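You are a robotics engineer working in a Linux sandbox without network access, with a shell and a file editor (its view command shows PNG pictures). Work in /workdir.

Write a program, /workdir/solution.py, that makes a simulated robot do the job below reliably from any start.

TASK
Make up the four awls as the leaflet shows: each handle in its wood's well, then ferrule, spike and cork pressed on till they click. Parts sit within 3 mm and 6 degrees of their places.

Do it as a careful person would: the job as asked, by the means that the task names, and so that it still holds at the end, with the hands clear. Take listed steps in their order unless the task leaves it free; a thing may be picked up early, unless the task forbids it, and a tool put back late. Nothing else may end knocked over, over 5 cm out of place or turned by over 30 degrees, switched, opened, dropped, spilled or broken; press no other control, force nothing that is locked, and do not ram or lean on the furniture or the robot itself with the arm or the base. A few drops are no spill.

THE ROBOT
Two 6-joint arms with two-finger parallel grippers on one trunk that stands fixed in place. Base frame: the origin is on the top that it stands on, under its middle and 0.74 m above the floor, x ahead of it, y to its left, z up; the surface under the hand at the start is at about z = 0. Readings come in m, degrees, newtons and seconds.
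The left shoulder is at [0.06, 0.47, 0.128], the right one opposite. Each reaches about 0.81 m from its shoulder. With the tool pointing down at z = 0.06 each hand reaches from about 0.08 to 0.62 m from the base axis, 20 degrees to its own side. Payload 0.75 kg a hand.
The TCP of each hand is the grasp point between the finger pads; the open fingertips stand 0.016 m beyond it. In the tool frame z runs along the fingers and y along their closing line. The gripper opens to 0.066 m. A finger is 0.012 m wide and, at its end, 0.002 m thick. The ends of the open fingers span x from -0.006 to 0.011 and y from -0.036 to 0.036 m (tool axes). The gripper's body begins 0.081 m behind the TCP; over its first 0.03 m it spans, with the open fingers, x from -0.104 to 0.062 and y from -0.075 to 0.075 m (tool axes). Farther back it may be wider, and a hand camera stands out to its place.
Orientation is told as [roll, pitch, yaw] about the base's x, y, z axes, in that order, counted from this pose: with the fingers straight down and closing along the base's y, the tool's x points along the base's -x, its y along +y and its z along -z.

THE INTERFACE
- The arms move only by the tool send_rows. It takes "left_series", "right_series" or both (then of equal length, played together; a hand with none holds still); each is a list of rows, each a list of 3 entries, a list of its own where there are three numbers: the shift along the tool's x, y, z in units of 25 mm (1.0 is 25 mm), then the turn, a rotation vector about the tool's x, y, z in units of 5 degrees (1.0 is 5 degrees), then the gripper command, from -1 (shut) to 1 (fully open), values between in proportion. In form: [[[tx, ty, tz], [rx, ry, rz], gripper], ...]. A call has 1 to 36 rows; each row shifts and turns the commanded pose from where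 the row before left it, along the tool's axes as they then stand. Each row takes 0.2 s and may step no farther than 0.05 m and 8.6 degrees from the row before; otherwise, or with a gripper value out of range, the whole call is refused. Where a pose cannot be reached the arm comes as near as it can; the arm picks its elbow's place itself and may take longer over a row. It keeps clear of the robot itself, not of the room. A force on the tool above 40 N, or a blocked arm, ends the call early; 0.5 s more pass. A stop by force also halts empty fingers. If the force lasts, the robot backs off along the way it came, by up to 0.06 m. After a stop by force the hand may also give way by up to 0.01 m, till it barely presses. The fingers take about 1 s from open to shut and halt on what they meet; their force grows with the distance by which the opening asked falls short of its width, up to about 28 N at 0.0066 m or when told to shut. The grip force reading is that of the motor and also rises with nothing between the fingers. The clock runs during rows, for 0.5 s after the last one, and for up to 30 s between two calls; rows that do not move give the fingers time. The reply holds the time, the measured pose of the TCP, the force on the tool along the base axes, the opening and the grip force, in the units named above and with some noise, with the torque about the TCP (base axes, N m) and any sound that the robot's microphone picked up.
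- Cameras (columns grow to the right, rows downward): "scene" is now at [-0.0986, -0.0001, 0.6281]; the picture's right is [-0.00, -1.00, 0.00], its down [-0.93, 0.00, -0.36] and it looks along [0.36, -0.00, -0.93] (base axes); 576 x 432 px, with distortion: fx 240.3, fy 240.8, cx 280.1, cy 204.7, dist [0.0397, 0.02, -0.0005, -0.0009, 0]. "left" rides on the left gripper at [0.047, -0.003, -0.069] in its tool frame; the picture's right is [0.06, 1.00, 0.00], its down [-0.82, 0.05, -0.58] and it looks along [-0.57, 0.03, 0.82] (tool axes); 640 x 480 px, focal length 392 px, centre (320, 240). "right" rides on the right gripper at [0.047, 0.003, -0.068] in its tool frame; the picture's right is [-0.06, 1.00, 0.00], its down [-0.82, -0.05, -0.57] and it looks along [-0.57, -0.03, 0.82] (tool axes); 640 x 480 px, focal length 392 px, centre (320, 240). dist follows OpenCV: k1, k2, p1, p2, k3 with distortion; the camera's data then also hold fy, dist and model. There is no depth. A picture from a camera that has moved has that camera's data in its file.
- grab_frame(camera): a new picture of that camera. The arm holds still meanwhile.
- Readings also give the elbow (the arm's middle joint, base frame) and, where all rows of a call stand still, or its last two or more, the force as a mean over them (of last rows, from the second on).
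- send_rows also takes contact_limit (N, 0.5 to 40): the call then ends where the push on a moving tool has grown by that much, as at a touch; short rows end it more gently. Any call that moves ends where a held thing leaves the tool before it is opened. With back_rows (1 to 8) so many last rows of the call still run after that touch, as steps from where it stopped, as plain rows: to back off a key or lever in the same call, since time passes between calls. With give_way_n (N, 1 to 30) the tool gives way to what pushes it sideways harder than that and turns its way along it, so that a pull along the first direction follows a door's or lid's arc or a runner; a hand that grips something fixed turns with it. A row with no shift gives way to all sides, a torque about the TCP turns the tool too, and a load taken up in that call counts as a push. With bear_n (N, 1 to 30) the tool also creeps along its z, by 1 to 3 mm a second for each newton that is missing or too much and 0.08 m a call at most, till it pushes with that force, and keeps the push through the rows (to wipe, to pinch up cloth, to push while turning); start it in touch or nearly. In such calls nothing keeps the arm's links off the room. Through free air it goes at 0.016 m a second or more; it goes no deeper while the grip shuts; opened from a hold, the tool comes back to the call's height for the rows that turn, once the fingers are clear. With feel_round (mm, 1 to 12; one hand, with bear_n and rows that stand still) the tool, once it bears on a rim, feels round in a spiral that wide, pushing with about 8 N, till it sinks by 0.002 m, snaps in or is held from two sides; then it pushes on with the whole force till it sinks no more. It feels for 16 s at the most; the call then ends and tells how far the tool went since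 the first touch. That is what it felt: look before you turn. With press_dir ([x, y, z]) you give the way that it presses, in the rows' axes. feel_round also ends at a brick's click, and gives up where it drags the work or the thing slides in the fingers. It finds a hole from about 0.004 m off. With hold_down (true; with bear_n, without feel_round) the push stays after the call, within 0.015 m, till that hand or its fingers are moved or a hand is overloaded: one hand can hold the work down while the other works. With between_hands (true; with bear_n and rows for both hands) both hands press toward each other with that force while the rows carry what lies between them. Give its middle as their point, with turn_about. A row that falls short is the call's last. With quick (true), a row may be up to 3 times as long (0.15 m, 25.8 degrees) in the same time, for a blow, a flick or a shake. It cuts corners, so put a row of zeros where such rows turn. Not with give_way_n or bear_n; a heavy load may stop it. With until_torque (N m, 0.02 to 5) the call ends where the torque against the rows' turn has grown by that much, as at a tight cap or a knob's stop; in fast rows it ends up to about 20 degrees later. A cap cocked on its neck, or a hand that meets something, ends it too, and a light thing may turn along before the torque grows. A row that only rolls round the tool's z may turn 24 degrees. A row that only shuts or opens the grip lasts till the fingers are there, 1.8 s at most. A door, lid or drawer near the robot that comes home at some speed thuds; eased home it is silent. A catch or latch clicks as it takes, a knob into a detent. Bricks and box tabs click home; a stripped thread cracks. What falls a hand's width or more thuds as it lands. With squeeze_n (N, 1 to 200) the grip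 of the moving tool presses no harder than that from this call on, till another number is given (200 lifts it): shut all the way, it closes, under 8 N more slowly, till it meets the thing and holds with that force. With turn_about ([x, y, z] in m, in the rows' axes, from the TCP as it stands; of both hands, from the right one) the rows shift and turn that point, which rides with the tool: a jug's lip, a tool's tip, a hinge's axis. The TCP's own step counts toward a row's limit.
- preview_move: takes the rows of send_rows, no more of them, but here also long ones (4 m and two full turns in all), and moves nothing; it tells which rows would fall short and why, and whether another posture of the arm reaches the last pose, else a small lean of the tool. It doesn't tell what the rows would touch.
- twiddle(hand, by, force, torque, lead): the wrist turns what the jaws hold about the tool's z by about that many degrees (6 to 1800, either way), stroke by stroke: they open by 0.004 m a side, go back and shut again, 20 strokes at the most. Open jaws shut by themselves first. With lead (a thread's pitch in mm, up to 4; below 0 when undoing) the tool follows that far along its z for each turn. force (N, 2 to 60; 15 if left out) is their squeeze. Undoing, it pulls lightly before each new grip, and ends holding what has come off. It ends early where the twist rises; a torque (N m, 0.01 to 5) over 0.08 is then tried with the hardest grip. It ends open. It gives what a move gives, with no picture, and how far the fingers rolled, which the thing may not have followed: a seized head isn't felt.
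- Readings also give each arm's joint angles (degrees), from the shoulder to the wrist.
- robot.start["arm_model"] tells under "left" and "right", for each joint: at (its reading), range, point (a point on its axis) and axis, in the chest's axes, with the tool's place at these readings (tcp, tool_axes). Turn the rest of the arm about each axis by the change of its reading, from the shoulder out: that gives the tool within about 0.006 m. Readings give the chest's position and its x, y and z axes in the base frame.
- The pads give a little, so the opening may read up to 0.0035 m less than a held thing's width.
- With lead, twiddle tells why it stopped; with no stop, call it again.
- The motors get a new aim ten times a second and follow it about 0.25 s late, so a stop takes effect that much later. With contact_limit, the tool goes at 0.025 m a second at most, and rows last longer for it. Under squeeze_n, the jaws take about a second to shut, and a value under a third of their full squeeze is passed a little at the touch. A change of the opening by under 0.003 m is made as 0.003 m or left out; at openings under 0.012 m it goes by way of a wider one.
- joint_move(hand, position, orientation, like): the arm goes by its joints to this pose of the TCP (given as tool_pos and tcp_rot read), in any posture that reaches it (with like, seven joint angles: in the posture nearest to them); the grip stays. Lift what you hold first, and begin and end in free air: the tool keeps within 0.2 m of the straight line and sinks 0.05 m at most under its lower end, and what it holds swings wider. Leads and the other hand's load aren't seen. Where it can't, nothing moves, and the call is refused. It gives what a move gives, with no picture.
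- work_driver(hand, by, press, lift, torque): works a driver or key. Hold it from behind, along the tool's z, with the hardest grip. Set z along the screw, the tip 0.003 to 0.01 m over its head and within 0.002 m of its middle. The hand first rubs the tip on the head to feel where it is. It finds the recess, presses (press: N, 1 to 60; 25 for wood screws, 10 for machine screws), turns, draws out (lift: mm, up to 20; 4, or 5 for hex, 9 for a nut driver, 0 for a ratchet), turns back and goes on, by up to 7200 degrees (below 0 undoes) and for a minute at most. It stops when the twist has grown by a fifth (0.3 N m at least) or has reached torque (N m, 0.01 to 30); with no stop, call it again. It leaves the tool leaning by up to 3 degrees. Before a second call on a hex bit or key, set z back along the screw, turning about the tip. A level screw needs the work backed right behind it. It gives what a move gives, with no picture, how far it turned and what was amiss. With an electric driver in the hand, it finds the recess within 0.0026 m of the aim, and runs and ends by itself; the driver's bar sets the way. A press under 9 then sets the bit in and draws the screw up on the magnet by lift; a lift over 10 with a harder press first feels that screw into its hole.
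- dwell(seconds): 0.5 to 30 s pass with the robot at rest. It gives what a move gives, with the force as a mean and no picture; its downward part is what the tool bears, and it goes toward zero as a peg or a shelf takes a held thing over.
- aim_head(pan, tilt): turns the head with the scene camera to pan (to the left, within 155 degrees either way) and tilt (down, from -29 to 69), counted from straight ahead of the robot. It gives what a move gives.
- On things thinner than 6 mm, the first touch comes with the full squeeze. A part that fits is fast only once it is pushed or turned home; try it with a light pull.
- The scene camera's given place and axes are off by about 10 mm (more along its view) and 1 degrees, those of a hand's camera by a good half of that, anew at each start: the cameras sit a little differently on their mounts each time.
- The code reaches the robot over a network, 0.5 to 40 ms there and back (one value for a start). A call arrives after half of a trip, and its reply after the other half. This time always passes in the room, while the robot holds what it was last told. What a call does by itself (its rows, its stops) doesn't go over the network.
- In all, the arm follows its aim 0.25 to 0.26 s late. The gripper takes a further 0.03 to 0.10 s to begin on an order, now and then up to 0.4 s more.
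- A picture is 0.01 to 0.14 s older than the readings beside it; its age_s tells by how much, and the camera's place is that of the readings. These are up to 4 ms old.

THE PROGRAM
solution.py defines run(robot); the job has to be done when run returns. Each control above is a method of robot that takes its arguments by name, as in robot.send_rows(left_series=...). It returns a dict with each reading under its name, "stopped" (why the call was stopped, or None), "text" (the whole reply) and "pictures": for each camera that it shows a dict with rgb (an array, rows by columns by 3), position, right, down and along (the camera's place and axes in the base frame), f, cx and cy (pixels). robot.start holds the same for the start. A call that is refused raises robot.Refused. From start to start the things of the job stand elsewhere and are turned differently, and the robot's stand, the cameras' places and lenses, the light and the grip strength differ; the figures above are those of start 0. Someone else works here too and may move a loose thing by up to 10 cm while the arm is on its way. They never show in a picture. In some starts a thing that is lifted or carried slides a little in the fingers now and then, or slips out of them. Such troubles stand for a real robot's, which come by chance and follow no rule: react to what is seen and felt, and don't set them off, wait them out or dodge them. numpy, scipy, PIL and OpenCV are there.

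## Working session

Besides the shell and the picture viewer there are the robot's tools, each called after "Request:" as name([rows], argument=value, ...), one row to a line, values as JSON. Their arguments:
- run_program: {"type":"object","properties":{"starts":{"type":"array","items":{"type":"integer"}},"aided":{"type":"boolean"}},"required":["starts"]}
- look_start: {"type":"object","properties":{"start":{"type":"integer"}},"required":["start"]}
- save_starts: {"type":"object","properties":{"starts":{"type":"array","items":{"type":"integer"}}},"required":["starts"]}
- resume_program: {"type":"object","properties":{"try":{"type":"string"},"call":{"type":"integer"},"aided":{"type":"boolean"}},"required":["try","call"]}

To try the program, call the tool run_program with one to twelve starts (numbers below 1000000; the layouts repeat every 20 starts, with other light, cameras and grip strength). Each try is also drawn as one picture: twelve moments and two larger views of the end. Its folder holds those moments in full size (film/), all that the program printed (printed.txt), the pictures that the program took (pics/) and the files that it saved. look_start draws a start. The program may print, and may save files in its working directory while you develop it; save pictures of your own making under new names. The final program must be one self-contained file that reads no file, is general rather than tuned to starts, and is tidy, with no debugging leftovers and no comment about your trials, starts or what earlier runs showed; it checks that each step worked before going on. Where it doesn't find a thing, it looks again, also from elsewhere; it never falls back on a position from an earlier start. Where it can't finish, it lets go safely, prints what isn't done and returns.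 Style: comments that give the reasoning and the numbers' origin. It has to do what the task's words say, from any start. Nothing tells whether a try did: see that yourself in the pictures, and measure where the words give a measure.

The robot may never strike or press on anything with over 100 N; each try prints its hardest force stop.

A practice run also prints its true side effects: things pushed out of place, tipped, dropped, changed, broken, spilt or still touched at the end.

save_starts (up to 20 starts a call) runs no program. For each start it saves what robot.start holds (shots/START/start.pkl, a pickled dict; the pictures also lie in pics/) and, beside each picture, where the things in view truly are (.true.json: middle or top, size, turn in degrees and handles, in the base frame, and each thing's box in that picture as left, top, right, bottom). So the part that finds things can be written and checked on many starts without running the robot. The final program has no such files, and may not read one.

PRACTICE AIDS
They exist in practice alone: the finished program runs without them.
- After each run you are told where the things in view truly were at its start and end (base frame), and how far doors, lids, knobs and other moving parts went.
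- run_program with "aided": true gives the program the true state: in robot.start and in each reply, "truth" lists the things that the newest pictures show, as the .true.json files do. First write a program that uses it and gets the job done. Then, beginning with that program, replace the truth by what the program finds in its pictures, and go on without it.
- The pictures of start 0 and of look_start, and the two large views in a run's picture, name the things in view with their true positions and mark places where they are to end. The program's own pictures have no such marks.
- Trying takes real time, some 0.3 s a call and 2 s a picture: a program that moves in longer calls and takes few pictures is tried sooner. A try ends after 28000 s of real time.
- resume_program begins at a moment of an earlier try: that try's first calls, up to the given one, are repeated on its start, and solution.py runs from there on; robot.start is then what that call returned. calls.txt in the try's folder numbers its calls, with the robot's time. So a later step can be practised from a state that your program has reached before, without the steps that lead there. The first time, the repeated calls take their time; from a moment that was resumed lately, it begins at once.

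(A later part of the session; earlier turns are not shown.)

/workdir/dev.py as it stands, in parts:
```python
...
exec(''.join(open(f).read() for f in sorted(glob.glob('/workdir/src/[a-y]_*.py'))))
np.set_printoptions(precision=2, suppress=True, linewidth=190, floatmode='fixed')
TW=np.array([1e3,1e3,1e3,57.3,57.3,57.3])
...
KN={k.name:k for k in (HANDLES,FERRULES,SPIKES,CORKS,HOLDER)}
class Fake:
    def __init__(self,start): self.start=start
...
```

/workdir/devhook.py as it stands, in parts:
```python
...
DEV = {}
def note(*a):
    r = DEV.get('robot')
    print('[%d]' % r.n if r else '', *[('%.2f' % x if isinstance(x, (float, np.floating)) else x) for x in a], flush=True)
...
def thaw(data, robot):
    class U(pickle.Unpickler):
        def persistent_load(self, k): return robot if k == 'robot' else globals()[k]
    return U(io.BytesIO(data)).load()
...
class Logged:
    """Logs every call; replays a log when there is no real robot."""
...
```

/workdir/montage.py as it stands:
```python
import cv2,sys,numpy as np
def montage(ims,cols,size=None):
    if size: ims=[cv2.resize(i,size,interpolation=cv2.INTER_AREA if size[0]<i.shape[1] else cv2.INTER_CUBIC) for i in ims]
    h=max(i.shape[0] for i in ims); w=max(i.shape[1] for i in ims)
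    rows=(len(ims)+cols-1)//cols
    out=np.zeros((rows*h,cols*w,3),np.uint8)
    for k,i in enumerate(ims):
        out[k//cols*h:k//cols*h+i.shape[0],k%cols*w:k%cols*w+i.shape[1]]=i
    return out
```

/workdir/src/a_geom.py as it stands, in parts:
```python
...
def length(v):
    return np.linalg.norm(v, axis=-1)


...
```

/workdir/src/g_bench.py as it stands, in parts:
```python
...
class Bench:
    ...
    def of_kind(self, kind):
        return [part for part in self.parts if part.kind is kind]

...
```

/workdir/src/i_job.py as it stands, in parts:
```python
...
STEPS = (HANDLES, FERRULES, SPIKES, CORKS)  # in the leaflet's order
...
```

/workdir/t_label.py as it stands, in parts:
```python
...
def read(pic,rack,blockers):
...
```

Request:
run_program(starts=[0,1,2,3,4,5,6,7,8,9], aided=true)

```text
start 0: the program ran to its end; ended at 127 s after 59 calls; force stops 0; side effects: none; picture: runs/027_start0/film.png
truly, at the start (base frame, m): blackwood handle middle [0.153, 0.104, 0.04], turned 146.0 degrees; boxwood handle middle [0.339, 0.286, 0.04], turned 69.0 degrees; padauk handle middle [0.1, 0.201, 0.04], turned -155.0 degrees; purpleheart handle middle [0.224, 0.299, 0.04], turned 80.0 degrees; brass ferrule middle [0.456, 0.331, 0.007], turned -29.0 degrees; steel spike middle [0.394, -0.154, 0.052], turned 87.0 degrees; cork guard middle [0.25, -0.162, 0.008], turned -45.0 degrees; brass ferrule middle [0.187, 0.167, 0.007], turned -120.0 degrees; steel spike middle [0.392, -0.194, 0.052], turned 87.0 degrees; cork guard middle [0.385, -0.344, 0.008], turned 2.0 degrees; brass ferrule middle [0.223, 0.214, 0.007], turned -41.0 degrees; steel spike middle [0.39, -0.234, 0.052], turned 87.0 degrees; cork guard middle [0.088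, -0.091, 0.008], turned -7.0 degrees; brass ferrule middle [0.253, -0.239, 0.007], turned 32.0 degrees; steel spike middle [0.389, -0.274, 0.052], turned 87.0 degrees; cork guard middle [0.187, 0.014, 0.008], turned 167.0 degrees
truly, at the end (base frame, m): blackwood handle middle [0.153, 0.104, 0.04], turned 146.0 degrees; boxwood handle middle [0.339, 0.286, 0.04], turned 69.0 degrees; padauk handle middle [0.1, 0.201, 0.04], turned -155.0 degrees; purpleheart handle middle [0.224, 0.299, 0.04], turned 80.0 degrees; brass ferrule middle [0.456, 0.331, 0.007], turned -29.0 degrees; steel spike middle [0.394, -0.154, 0.052], turned 87.0 degrees; cork guard middle [0.25, -0.162, 0.008], turned -45.0 degrees; brass ferrule middle [0.187, 0.167, 0.007], turned -120.0 degrees; steel spike middle [0.392, -0.194, 0.052], turned 87.0 degrees; cork guard middle [0.385, -0.344, 0.008], turned 2.0 degrees; brass ferrule middle [0.223, 0.214, 0.007], turned -41.0 degrees; steel spike middle [0.39, -0.234, 0.052], turned 87.0 degrees; cork guard middle [0.088, -0.091, 0.008], turned -7.0 degrees; brass ferrule middle [0.253, -0.239, 0.007], turned 32.0 degrees; steel spike middle [0.389, -0.274, 0.052], turned 87.0 degrees; cork guard middle [0.187, 0.014, 0.008], turned 167.0 degrees

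start 1: the program ran to its end; ended at 350 s after 143 calls; force stops 0; side effects: none; picture: runs/027_start1/film.png
truly, at the start (base frame, m): blackwood handle middle [0.303, 0.178, 0.04], turned 8.0 degrees; boxwood handle middle [0.272, 0.427, 0.04], turned 12.0 degrees; padauk handle middle [0.345, 0.424, 0.04], turned -37.0 degrees; purpleheart handle middle [0.249, 0.162, 0.04], turned -71.0 degrees; brass ferrule middle [0.198, 0.368, 0.007], turned 109.0 degrees; steel spike middle [0.504, -0.147, 0.052], turned 105.0 degrees; cork guard middle [0.179, -0.186, 0.008], turned 81.0 degrees; brass ferrule middle [0.21, 0.243, 0.007], turned -88.0 degrees; steel spike middle [0.515, -0.186, 0.052], turned 105.0 degrees; cork guard middle [0.232, -0.266, 0.008], turned -30.0 degrees; brass ferrule middle [0.407, 0.339, 0.007], turned -90.0 degrees; steel spike middle [0.525, -0.225, 0.052], turned 105.0 degrees; cork guard middle [0.35, -0.106, 0.008], turned -110.0 degrees; brass ferrule middle [0.177, 0.284, 0.007], turned -147.0 degrees; steel spike middle [0.536, -0.263, 0.052], turned 105.0 degrees; cork guard middle [0.274, -0.109, 0.008], turned -7.0 degrees
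truly, at the end (base frame, m): blackwood handle middle [0.303, 0.178, 0.04], turned 8.0 degrees; boxwood handle middle [0.272, 0.427, 0.04], turned 12.0 degrees; padauk handle middle [0.345, 0.424, 0.04], turned -37.0 degrees; purpleheart handle middle [0.249, 0.162, 0.04], turned -71.0 degrees; brass ferrule middle [0.198, 0.368, 0.007], turned 109.0 degrees; steel spike middle [0.504, -0.147, 0.052], turned 105.0 degrees; cork guard middle [0.179, -0.186, 0.008], turned 81.0 degrees; brass ferrule middle [0.21, 0.243, 0.007], turned -88.0 degrees; steel spike middle [0.515, -0.186, 0.052], turned 105.0 degrees; cork guard middle [0.232, -0.266, 0.008], turned -30.0 degrees; brass ferrule middle [0.407, 0.339, 0.007], turned -90.0 degrees; steel spike middle [0.525, -0.225, 0.052], turned 105.0 degrees; cork guard middle [0.35, -0.106, 0.008], turned -110.0 degrees; brass ferrule middle [0.177, 0.284, 0.007], turned -147.0 degrees; steel spike middle [0.536, -0.263, 0.052], turned 105.0 degrees; cork guard middle [0.274, -0.109, 0.008], turned -7.0 degrees

start 2: the program ran to its end; ended at 146 s after 60 calls; force stops 0; side effects: none; picture: runs/027_start2/film.png
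truly, at the start (base frame, m): blackwood handle middle [0.162, 0.32, 0.04], turned -168.0 degrees; boxwood handle middle [0.313, 0.064, 0.04], turned -12.0 degrees; padauk handle middle [0.095, 0.012, 0.04], turned -90.0 degrees; purpleheart handle middle [0.002, 0.2, 0.04], turned -27.0 degrees; brass ferrule middle [0.282, -0.105, 0.007], turned -31.0 degrees; steel spike middle [0.311, -0.225, 0.052], turned 91.0 degrees; cork guard middle [0.32, 0.008, 0.008], turned 112.0 degrees; brass ferrule middle [0.271, 0.216, 0.007], turned -88.0 degrees; steel spike middle [0.312, -0.265, 0.052], turned 91.0 degrees; cork guard middle [0.218, -0.412, 0.008], turned 157.0 degrees; brass ferrule middle [0.09, -0.072, 0.007], turned 120.0 degrees; steel spike middle [0.312, -0.305, 0.052], turned 91.0 degrees; cork guard middle [0.302, -0.167, 0.008], turned -133.0 degrees; brass ferrule middle [0.176, 0.173, 0.007], turned -180.0 degrees; steel spike middle [0.313, -0.345, 0.052], turned 91.0 degrees; cork guard middle [0.238, -0.191, 0.008], turned 171.0 degrees
truly, at the end (base frame, m): blackwood handle middle [0.162, 0.32, 0.04], turned -168.0 degrees; boxwood handle middle [0.313, 0.064, 0.04], turned -12.0 degrees; padauk handle middle [0.095, 0.012, 0.04], turned -90.0 degrees; purpleheart handle middle [0.002, 0.2, 0.04], turned -27.0 degrees; brass ferrule middle [0.282, -0.105, 0.007], turned -31.0 degrees; steel spike middle [0.311, -0.225, 0.052], turned 91.0 degrees; cork guard middle [0.32, 0.008, 0.008], turned 112.0 degrees; brass ferrule middle [0.271, 0.216, 0.007], turned -88.0 degrees; steel spike middle [0.312, -0.265, 0.052], turned 91.0 degrees; cork guard middle [0.218, -0.412, 0.008], turned 157.0 degrees; brass ferrule middle [0.09, -0.072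, 0.007], turned 120.0 degrees; steel spike middle [0.312, -0.305, 0.052], turned 91.0 degrees; cork guard middle [0.302, -0.167, 0.008], turned -133.0 degrees; brass ferrule middle [0.176, 0.173, 0.007], turned -180.0 degrees; steel spike middle [0.313, -0.345, 0.052], turned 91.0 degrees; cork guard middle [0.238, -0.191, 0.008], turned 171.0 degrees

start 3: the program ran to its end; ended at 161 s after 70 calls; force stops 0; side effects: none; picture: runs/027_start3/film.png
truly, at the start (base frame, m): blackwood handle middle [0.253, 0.304, 0.04], turned -85.0 degrees; boxwood handle middle [0.363, 0.345, 0.04], turned 106.0 degrees; padauk handle middle [0.276, 0.431, 0.04], turned 152.0 degrees; purpleheart handle middle [0.335, 0.027, 0.04], turned -20.0 degrees; brass ferrule middle [0.338, 0.184, 0.007], turned -117.0 degrees; steel spike middle [0.375, -0.125, 0.052], turned 77.0 degrees; cork guard middle [0.238, -0.122, 0.008], turned -145.0 degrees; brass ferrule middle [0.333, 0.425, 0.007], turned 161.0 degrees; steel spike middle [0.366, -0.164, 0.052], turned 77.0 degrees; cork guard middle [0.129, 0.092, 0.008], turned -71.0 degrees; brass ferrule middle [0.147, -0.017, 0.007], turned 58.0 degrees; steel spike middle [0.357, -0.203, 0.052], turned 77.0 degrees; cork guard middle [0.371, -0.066, 0.008], turned -143.0 degrees; brass ferrule middle [0.029, 0.229, 0.007], turned 56.0 degrees; steel spike middle [0.348, -0.242, 0.052], turned 77.0 degrees; cork guard middle [0.179, -0.277, 0.008], turned -81.0 degrees
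truly, at the end (base frame, m): blackwood handle middle [0.253, 0.304, 0.04], turned -85.0 degrees; boxwood handle middle [0.363, 0.345, 0.04], turned 106.0 degrees; padauk handle middle [0.276, 0.431, 0.04], turned 152.0 degrees; purpleheart handle middle [0.335, 0.027, 0.04], turned -20.0 degrees; brass ferrule middle [0.338, 0.184, 0.007], turned -117.0 degrees; steel spike middle [0.375, -0.125, 0.052], turned 77.0 degrees; cork guard middle [0.238, -0.122, 0.008], turned -145.0 degrees; brass ferrule middle [0.333, 0.425, 0.007], turned 161.0 degrees; steel spike middle [0.366, -0.164, 0.052], turned 77.0 degrees; cork guard middle [0.129, 0.092, 0.008], turned -71.0 degrees; brass ferrule middle [0.147, -0.017, 0.007], turned 58.0 degrees; steel spike middle [0.357, -0.203, 0.052], turned 77.0 degrees; cork guard middle [0.371, -0.066, 0.008], turned -143.0 degrees; brass ferrule middle [0.029, 0.229, 0.007], turned 56.0 degrees; steel spike middle [0.348, -0.242, 0.052], turned 77.0 degrees; cork guard middle [0.179, -0.277, 0.008], turned -81.0 degrees

start 4: the program ran to its end; ended at 149 s after 65 calls; force stops 0; side effects: none; picture: runs/027_start4/film.png
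truly, at the start (base frame, m): blackwood handle middle [0.371, 0.37, 0.04], turned 41.0 degrees; boxwood handle middle [0.172, 0.138, 0.04], turned 85.0 degrees; padauk handle middle [0.015, 0.144, 0.04], turned -132.0 degrees; purpleheart handle middle [0.295, 0.307, 0.04], turned 160.0 degrees; brass ferrule middle [0.377, 0.074, 0.007], turned 132.0 degrees; steel spike middle [0.227, -0.166, 0.052], turned 83.0 degrees; cork guard middle [0.039, -0.21, 0.008], turned -43.0 degrees; brass ferrule middle [0.178, -0.029, 0.007], turned -111.0 degrees; steel spike middle [0.222, -0.205, 0.052], turned 83.0 degrees; cork guard middle [0.282, -0.123, 0.008], turned 177.0 degrees; brass ferrule middle [0.311, 0.367, 0.007], turned -20.0 degrees; steel spike middle [0.217, -0.245, 0.052], turned 83.0 degrees; cork guard middle [0.383, 0.121, 0.008], turned 107.0 degrees; brass ferrule middle [0.134, 0.286, 0.007], turned 88.0 degrees; steel spike middle [0.212, -0.285, 0.052], turned 83.0 degrees; cork guard middle [0.349, -0.043, 0.008], turned 133.0 degrees
truly, at the end (base frame, m): blackwood handle middle [0.371, 0.37, 0.04], turned 41.0 degrees; boxwood handle middle [0.172, 0.138, 0.04], turned 85.0 degrees; padauk handle middle [0.015, 0.144, 0.04], turned -132.0 degrees; purpleheart handle middle [0.295, 0.307, 0.04], turned 160.0 degrees; brass ferrule middle [0.377, 0.074, 0.007], turned 132.0 degrees; steel spike middle [0.227, -0.166, 0.052], turned 83.0 degrees; cork guard middle [0.039, -0.21, 0.008], turned -43.0 degrees; brass ferrule middle [0.178, -0.029, 0.007], turned -111.0 degrees; steel spike middle [0.222, -0.205, 0.052], turned 83.0 degrees; cork guard middle [0.282, -0.123, 0.008], turned 177.0 degrees; brass ferrule middle [0.311, 0.367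, 0.007], turned -20.0 degrees; steel spike middle [0.217, -0.245, 0.052], turned 83.0 degrees; cork guard middle [0.383, 0.121, 0.008], turned 107.0 degrees; brass ferrule middle [0.134, 0.286, 0.007], turned 88.0 degrees; steel spike middle [0.212, -0.285, 0.052], turned 83.0 degrees; cork guard middle [0.349, -0.043, 0.008], turned 133.0 degrees

start 5: the program ran to its end; ended at 146 s after 64 calls; force stops 0; side effects: none; picture: runs/027_start5/film.png
truly, at the start (base frame, m): blackwood handle middle [0.187, 0.273, 0.04], turned -124.0 degrees; boxwood handle middle [0.231, 0.01, 0.04], turned -136.0 degrees; padauk handle middle [0.446, 0.432, 0.04], turned 145.0 degrees; purpleheart handle middle [0.393, 0.293, 0.04], turned -149.0 degrees; brass ferrule middle [0.464, 0.246, 0.007], turned 140.0 degrees; steel spike middle [0.417, -0.28, 0.052], turned 93.0 degrees; cork guard middle [0.11, -0.152, 0.008], turned -109.0 degrees; brass ferrule middle [0.363, 0.225, 0.007], turned -56.0 degrees; steel spike middle [0.419, -0.32, 0.052], turned 93.0 degrees; cork guard middle [0.482, -0.086, 0.008], turned -27.0 degrees; brass ferrule middle [0.278, 0.127, 0.007], turned -18.0 degrees; steel spike middle [0.421, -0.36, 0.052], turned 93.0 degrees; cork guard middle [0.316, -0.2, 0.008], turned 135.0 degrees; brass ferrule middle [0.438, 0.03, 0.007], turned 92.0 degrees; steel spike middle [0.422, -0.4, 0.052], turned 93.0 degrees; cork guard middle [0.263, -0.257, 0.008], turned 74.0 degrees
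truly, at the end (base frame, m): blackwood handle middle [0.187, 0.273, 0.04], turned -124.0 degrees; boxwood handle middle [0.231, 0.01, 0.04], turned -136.0 degrees; padauk handle middle [0.446, 0.432, 0.04], turned 145.0 degrees; purpleheart handle middle [0.393, 0.293, 0.04], turned -149.0 degrees; brass ferrule middle [0.464, 0.246, 0.007], turned 140.0 degrees; steel spike middle [0.417, -0.28, 0.052], turned 93.0 degrees; cork guard middle [0.11, -0.152, 0.008], turned -109.0 degrees; brass ferrule middle [0.363, 0.225, 0.007], turned -56.0 degrees; steel spike middle [0.419, -0.32, 0.052], turned 93.0 degrees; cork guard middle [0.482, -0.086, 0.008], turned -27.0 degrees; brass ferrule middle [0.278, 0.127, 0.007], turned -18.0 degrees; steel spike middle [0.421, -0.36, 0.052], turned 93.0 degrees; cork guard middle [0.316, -0.2, 0.008], turned 135.0 degrees; brass ferrule middle [0.438, 0.03, 0.007], turned 92.0 degrees; steel spike middle [0.422, -0.4, 0.052], turned 93.0 degrees; cork guard middle [0.263, -0.257, 0.008], turned 74.0 degrees

start 6: the program ran to its end; ended at 170 s after 71 calls; force stops 0; side effects: none; picture: runs/027_start6/film.png
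truly, at the start (base frame, m): blackwood handle middle [0.443, 0.298, 0.04], turned 68.0 degrees; boxwood handle middle [0.36, -0.116, 0.04], turned 103.0 degrees; padauk handle middle [0.085, 0.029, 0.04], turned 83.0 degrees; purpleheart handle middle [0.164, 0.342, 0.04], turned 113.0 degrees; brass ferrule middle [0.182, 0.234, 0.007], turned 158.0 degrees; steel spike middle [0.211, -0.251, 0.052], turned 69.0 degrees; cork guard middle [0.31, 0.034, 0.008], turned 71.0 degrees; brass ferrule middle [0.118, 0.193, 0.007], turned -156.0 degrees; steel spike middle [0.197, -0.288, 0.052], turned 69.0 degrees; cork guard middle [0.174, -0.091, 0.008], turned -62.0 degrees; brass ferrule middle [0.181, 0.167, 0.007], turned 115.0 degrees; steel spike middle [0.183, -0.326, 0.052], turned 69.0 degrees; cork guard middle [0.141, -0.136, 0.008], turned -108.0 degrees; brass ferrule middle [0.351, 0.117, 0.007], turned 46.0 degrees; steel spike middle [0.169, -0.363, 0.052], turned 69.0 degrees; cork guard middle [0.349, -0.174, 0.008], turned -73.0 degrees
truly, at the end (base frame, m): blackwood handle middle [0.443, 0.298, 0.04], turned 68.0 degrees; boxwood handle middle [0.36, -0.116, 0.04], turned 103.0 degrees; padauk handle middle [0.085, 0.029, 0.04], turned 83.0 degrees; purpleheart handle middle [0.164, 0.342, 0.04], turned 113.0 degrees; brass ferrule middle [0.182, 0.234, 0.007], turned 158.0 degrees; steel spike middle [0.211, -0.251, 0.052], turned 69.0 degrees; cork guard middle [0.31, 0.034, 0.008], turned 71.0 degrees; brass ferrule middle [0.118, 0.193, 0.007], turned -156.0 degrees; steel spike middle [0.197, -0.288, 0.052], turned 69.0 degrees; cork guard middle [0.174, -0.091, 0.008], turned -62.0 degrees; brass ferrule middle [0.181, 0.167,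 0.007], turned 115.0 degrees; steel spike middle [0.183, -0.326, 0.052], turned 69.0 degrees; cork guard middle [0.141, -0.136, 0.008], turned -108.0 degrees; brass ferrule middle [0.351, 0.117, 0.007], turned 46.0 degrees; steel spike middle [0.169, -0.363, 0.052], turned 69.0 degrees; cork guard middle [0.349, -0.174, 0.008], turned -73.0 degrees

start 7: the program ran to its end; ended at 279 s after 115 calls; force stops 0; side effects: none; picture: runs/027_start7/film.png
truly, at the start (base frame, m): blackwood handle middle [0.106, 0.21, 0.04], turned 97.0 degrees; boxwood handle middle [0.233, 0.41, 0.04], turned -36.0 degrees; padauk handle middle [0.358, 0.32, 0.04], turned -109.0 degrees; purpleheart handle middle [0.258, 0.346, 0.04], turned 37.0 degrees; brass ferrule middle [0.182, 0.078, 0.007], turned -108.0 degrees; steel spike middle [0.371, -0.07, 0.052], turned 65.0 degrees; cork guard middle [0.325, -0.313, 0.008], turned 98.0 degrees; brass ferrule middle [0.053, 0.21, 0.007], turned 64.0 degrees; steel spike middle [0.354, -0.106, 0.052], turned 65.0 degrees; cork guard middle [0.282, -0.25, 0.008], turned 30.0 degrees; brass ferrule middle [0.049, 0.064, 0.007], turned 168.0 degrees; steel spike middle [0.337, -0.143, 0.052], turned 65.0 degrees; cork guard middle [0.332, -0.001, 0.008], turned -39.0 degrees; brass ferrule middle [0.391, 0.17, 0.007], turned 4.0 degrees; steel spike middle [0.32, -0.179, 0.052], turned 65.0 degrees; cork guard middle [0.35, -0.242, 0.008], turned -141.0 degrees
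truly, at the end (base frame, m): blackwood handle middle [0.106, 0.21, 0.04], turned 97.0 degrees; boxwood handle middle [0.233, 0.41, 0.04], turned -36.0 degrees; padauk handle middle [0.358, 0.32, 0.04], turned -109.0 degrees; purpleheart handle middle [0.258, 0.346, 0.04], turned 37.0 degrees; brass ferrule middle [0.182, 0.078, 0.007], turned -108.0 degrees; steel spike middle [0.371, -0.07, 0.052], turned 65.0 degrees; cork guard middle [0.325, -0.313, 0.008], turned 98.0 degrees; brass ferrule middle [0.053, 0.21, 0.007], turned 64.0 degrees; steel spike middle [0.354, -0.106, 0.052], turned 65.0 degrees; cork guard middle [0.282, -0.25, 0.008], turned 30.0 degrees; brass ferrule middle [0.049, 0.064, 0.007], turned 168.0 degrees; steel spike middle [0.337, -0.143, 0.052], turned 65.0 degrees; cork guard middle [0.332, -0.001, 0.008], turned -39.0 degrees; steel spike middle [0.32, -0.179, 0.052], turned 65.0 degrees; cork guard middle [0.35, -0.242, 0.008], turned -141.0 degrees; star knob middle [0.23, -0.47, 0.012], turned 90.0 degrees

start 8: the program ran to its end; ended at 133 s after 63 calls; force stops 0; side effects: none; picture: runs/027_start8/film.png
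truly, at the start (base frame, m): blackwood handle middle [0.212, 0.452, 0.04], turned -88.0 degrees; boxwood handle middle [0.216, 0.185, 0.04], turned 17.0 degrees; padauk handle middle [0.365, 0.143, 0.04], turned 136.0 degrees; purpleheart handle middle [0.311, 0.299, 0.04], turned -81.0 degrees; brass ferrule middle [0.395, 0.067, 0.007], turned 81.0 degrees; steel spike middle [0.384, -0.151, 0.052], turned 110.0 degrees; cork guard middle [0.433, 0.194, 0.008], turned -150.0 degrees; brass ferrule middle [0.051, 0.201, 0.007], turned 23.0 degrees; steel spike middle [0.398, -0.189, 0.052], turned 110.0 degrees; cork guard middle [0.317, -0.094, 0.008], turned 123.0 degrees; brass ferrule middle [0.122, 0.061, 0.007], turned 142.0 degrees; steel spike middle [0.411, -0.226, 0.052], turned 110.0 degrees; cork guard middle [0.19, -0.363, 0.008], turned -10.0 degrees; brass ferrule middle [0.234, 0.132, 0.007], turned -63.0 degrees; steel spike middle [0.424, -0.264, 0.052], turned 110.0 degrees; cork guard middle [0.438, 0.049, 0.008], turned 57.0 degrees
truly, at the end (base frame, m): blackwood handle middle [0.212, 0.452, 0.04], turned -88.0 degrees; boxwood handle middle [0.216, 0.185, 0.04], turned 17.0 degrees; padauk handle middle [0.365, 0.143, 0.04], turned 136.0 degrees; purpleheart handle middle [0.311, 0.299, 0.04], turned -81.0 degrees; brass ferrule middle [0.395, 0.067, 0.007], turned 81.0 degrees; steel spike middle [0.384, -0.151, 0.052], turned 110.0 degrees; cork guard middle [0.433, 0.194, 0.008], turned -150.0 degrees; brass ferrule middle [0.051, 0.201, 0.007], turned 23.0 degrees; steel spike middle [0.398, -0.189, 0.052], turned 110.0 degrees; cork guard middle [0.317, -0.094, 0.008], turned 123.0 degrees; brass ferrule middle [0.122, 0.061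, 0.007], turned 142.0 degrees; steel spike middle [0.411, -0.226, 0.052], turned 110.0 degrees; cork guard middle [0.19, -0.363, 0.008], turned -10.0 degrees; brass ferrule middle [0.234, 0.132, 0.007], turned -63.0 degrees; steel spike middle [0.424, -0.264, 0.052], turned 110.0 degrees; cork guard middle [0.438, 0.049, 0.008], turned 57.0 degrees

start 9: the program ran to its end; ended at 164 s after 71 calls; force stops 0; side effects: none; picture: runs/027_start9/film.png
truly, at the start (base frame, m): blackwood handle middle [0.402, 0.29, 0.04], turned -149.0 degrees; boxwood handle middle [0.153, 0.329, 0.04], turned -172.0 degrees; padauk handle middle [0.244, 0.329, 0.04], turned -123.0 degrees; purpleheart handle middle [0.46, 0.075, 0.04], turned -101.0 degrees; brass ferrule middle [0.46, 0.393, 0.007], turned 6.0 degrees; steel spike middle [0.458, -0.167, 0.052], turned 63.0 degrees; cork guard middle [0.124, -0.199, 0.008], turned 99.0 degrees; brass ferrule middle [0.152, 0.07, 0.007], turned -75.0 degrees; steel spike middle [0.44, -0.203, 0.052], turned 63.0 degrees; cork guard middle [0.559, -0.313, 0.008], turned -30.0 degrees; brass ferrule middle [0.18, 0.114, 0.007], turned 125.0 degrees; steel spike middle [0.422, -0.239, 0.052], turned 63.0 degrees; cork guard middle [0.225, -0.096, 0.008], turned 14.0 degrees; brass ferrule middle [0.436, 0.236, 0.007], turned 69.0 degrees; steel spike middle [0.404, -0.274, 0.052], turned 63.0 degrees; cork guard middle [0.493, -0.009, 0.008], turned 118.0 degrees
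truly, at the end (base frame, m): blackwood handle middle [0.402, 0.29, 0.04], turned -149.0 degrees; boxwood handle middle [0.153, 0.329, 0.04], turned -172.0 degrees; padauk handle middle [0.244, 0.329, 0.04], turned -123.0 degrees; purpleheart handle middle [0.46, 0.075, 0.04], turned -101.0 degrees; brass ferrule middle [0.46, 0.393, 0.007], turned 6.0 degrees; steel spike middle [0.458, -0.167, 0.052], turned 63.0 degrees; cork guard middle [0.124, -0.199, 0.008], turned 99.0 degrees; brass ferrule middle [0.152, 0.07, 0.007], turned -75.0 degrees; steel spike middle [0.44, -0.203, 0.052], turned 63.0 degrees; cork guard middle [0.559, -0.313, 0.008], turned -30.0 degrees; brass ferrule middle [0.18, 0.114, 0.007], turned 125.0 degrees; steel spike middle [0.422, -0.239, 0.052], turned 63.0 degrees; cork guard middle [0.225, -0.096, 0.008], turned 14.0 degrees; brass ferrule middle [0.436, 0.236, 0.007], turned 69.0 degrees; steel spike middle [0.404, -0.274, 0.052], turned 63.0 degrees; cork guard middle [0.493, -0.009, 0.008], turned 118.0 degrees
```

```bash
cd /workdir; cat > cmpf.py <<'E'
from dev import *
T=pickle.load(open('allT.pkl','rb'))
for d in sorted(glob.glob('runs/%s_start*'%sys.argv[1]),key=lambda d:int(d.split('start')[1])):
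    s=int(d.split('start')[1]); txt=open(d+'/printed.txt').read(); job=load(d)
    out=[]
    for t in T[s%20]:
        k=[k for k in STEPS if k.name in t['name']]
        if not k: continue
        ps=job.bench.of_kind(k[0]); c=np.array(t['centre'])
        e=min([length((p.middle-c)[:2]) for p in ps],default=1)
        if e>0.006: out.append((t['name'],t['centre'][:2],round(e*1e3)))
    print(s,[len(job.bench.of_kind(k)) for k in STEPS],[l for l in txt.split('\n') if l.startswith('spent')],out, 'TRACE' if 'Trace' in txt else '')
E
python - <<'E'
s=open('/workdir/dev.py').read()
s=s.replace("np.set_printoptions(precision=2","exec(open('/workdir/devhook.py').read())\nnp.set_printoptions(precision=2",1)
i=s.index('def note(*a)'); j=s.index('KN=')
s=s[:i]+s[j:]
i=s.index('class Fake')
s=s[:i]+'''def rundir(d): return d if '/' in d else '/workdir/runs/'+d
def load(d,n=None,log=False):
    """job at the last checkpoint at or before call n; with log, it can replay on"""
    d=rundir(d); ck=pickle.load(open(d+'/checks.pkl','rb')); k=max(x for x in ck if n is None or x<=n)
    class Start: start={}
    r=Logged(None,pickle.load(open(d+'/log.pkl','rb')),k) if log else Logged(Start,n=k)
    job=r.job=thaw(ck[k],r); return job
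def replay(d,n):
    """the job just after it has dealt with call n"""
    job=load(d,n,True); job.robot.stop_at=n+1; DEV['most']=99
    try: job.work()
    except Abort as e: print('stopped',e)
    return job
'''
open('/workdir/dev.py','w').write(s)
E
cat > pv.py <<'E'
import sys,glob,cv2,numpy as np
from montage import *
run=sys.argv[1]; ims=[]; have=sorted(int(f[-8:-4]) for f in glob.glob('/workdir/runs/%s/o[0-9]*.png'%run))
for n in sys.argv[2:]:
    k=max(h for h in have if h<=int(n)); im=cv2.imread('/workdir/runs/%s/o%04d.png'%(run,k)); cv2.putText(im,'[%d]'%k,(5,20),0,0.6,(0,0,255),2); ims.append(im)
cv2.imwrite('v/m.png',montage(ims,min(3 if len(ims)>4 else 2,len(ims))))
E
python cmpf.py 027; grep -h " slid " runs/027_start[0-3]/printed.txt | head; ls runs/027_start1 | head -12
```

```text
0 [4, 4, 4, 4] ['spent 74 of 86 s, cpu 10, calls 59, t 127'] [] 
1 [4, 4, 4, 4] ['spent 187 of 218 s, cpu 28, calls 143, t 350'] [('boxwood handle', [0.272, 0.427], 7), ('padauk handle', [0.345, 0.424], 6), ('brass ferrule', [0.407, 0.339], 6)] 
2 [4, 4, 4, 4] ['spent 82 of 94 s, cpu 10, calls 60, t 146'] [] 
3 [4, 4, 4, 4] ['spent 89 of 104 s, cpu 11, calls 70, t 161'] [('cork guard', [0.179, -0.277], 7)] 
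4 [4, 4, 4, 4] ['spent 82 of 97 s, cpu 10, calls 65, t 149'] [] 
5 [4, 4, 4, 4] ['spent 79 of 90 s, cpu 10, calls 64, t 146'] [('blackwood handle', [0.187, 0.273], 7), ('boxwood handle', [0.231, 0.01], 9), ('brass ferrule', [0.464, 0.246], 8), ('steel spike', [0.417, -0.28], 9), ('steel spike', [0.419, -0.32], 8), ('cork guard', [0.482, -0.086], 9), ('brass ferrule', [0.278, 0.127], 7), ('steel spike', [0.421, -0.36], 8), ('brass ferrule', [0.438, 0.03], 8), ('steel spike', [0.422, -0.4], 8)] 
6 [4, 4, 4, 4] ['spent 98 of 113 s, cpu 11, calls 71, t 170'] [] 
7 [4, 4, 4, 4] ['spent 151 of 175 s, cpu 20, calls 115, t 279'] [] 
8 [4, 4, 4, 4] ['spent 75 of 86 s, cpu 10, calls 63, t 133'] [] 
9 [4, 4, 4, 4] ['spent 89 of 103 s, cpu 11, calls 71, t 164'] [] 
[54]   slid spike block 0.00 0.00
[59]   slid spike block 0.00 0.00
[77]   slid spike block 0.00 0.00
[80]   slid spike block 0.00 0.00
[82]   slid spike block 0.00 0.00
[84]   slid spike block 0.00 0.00
[86]   slid spike block 0.00 0.00
[93]   slid spike block 0.00 0.00
[98]   slid spike block 0.00 0.00
[100]   slid spike block 0.00 0.00
calls.txt
checks.pkl
film
film.png
log.pkl
o0010.png
o0012.png
o0014.png
o0016.png
o0018.png
o0020.png
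o0022.png
```

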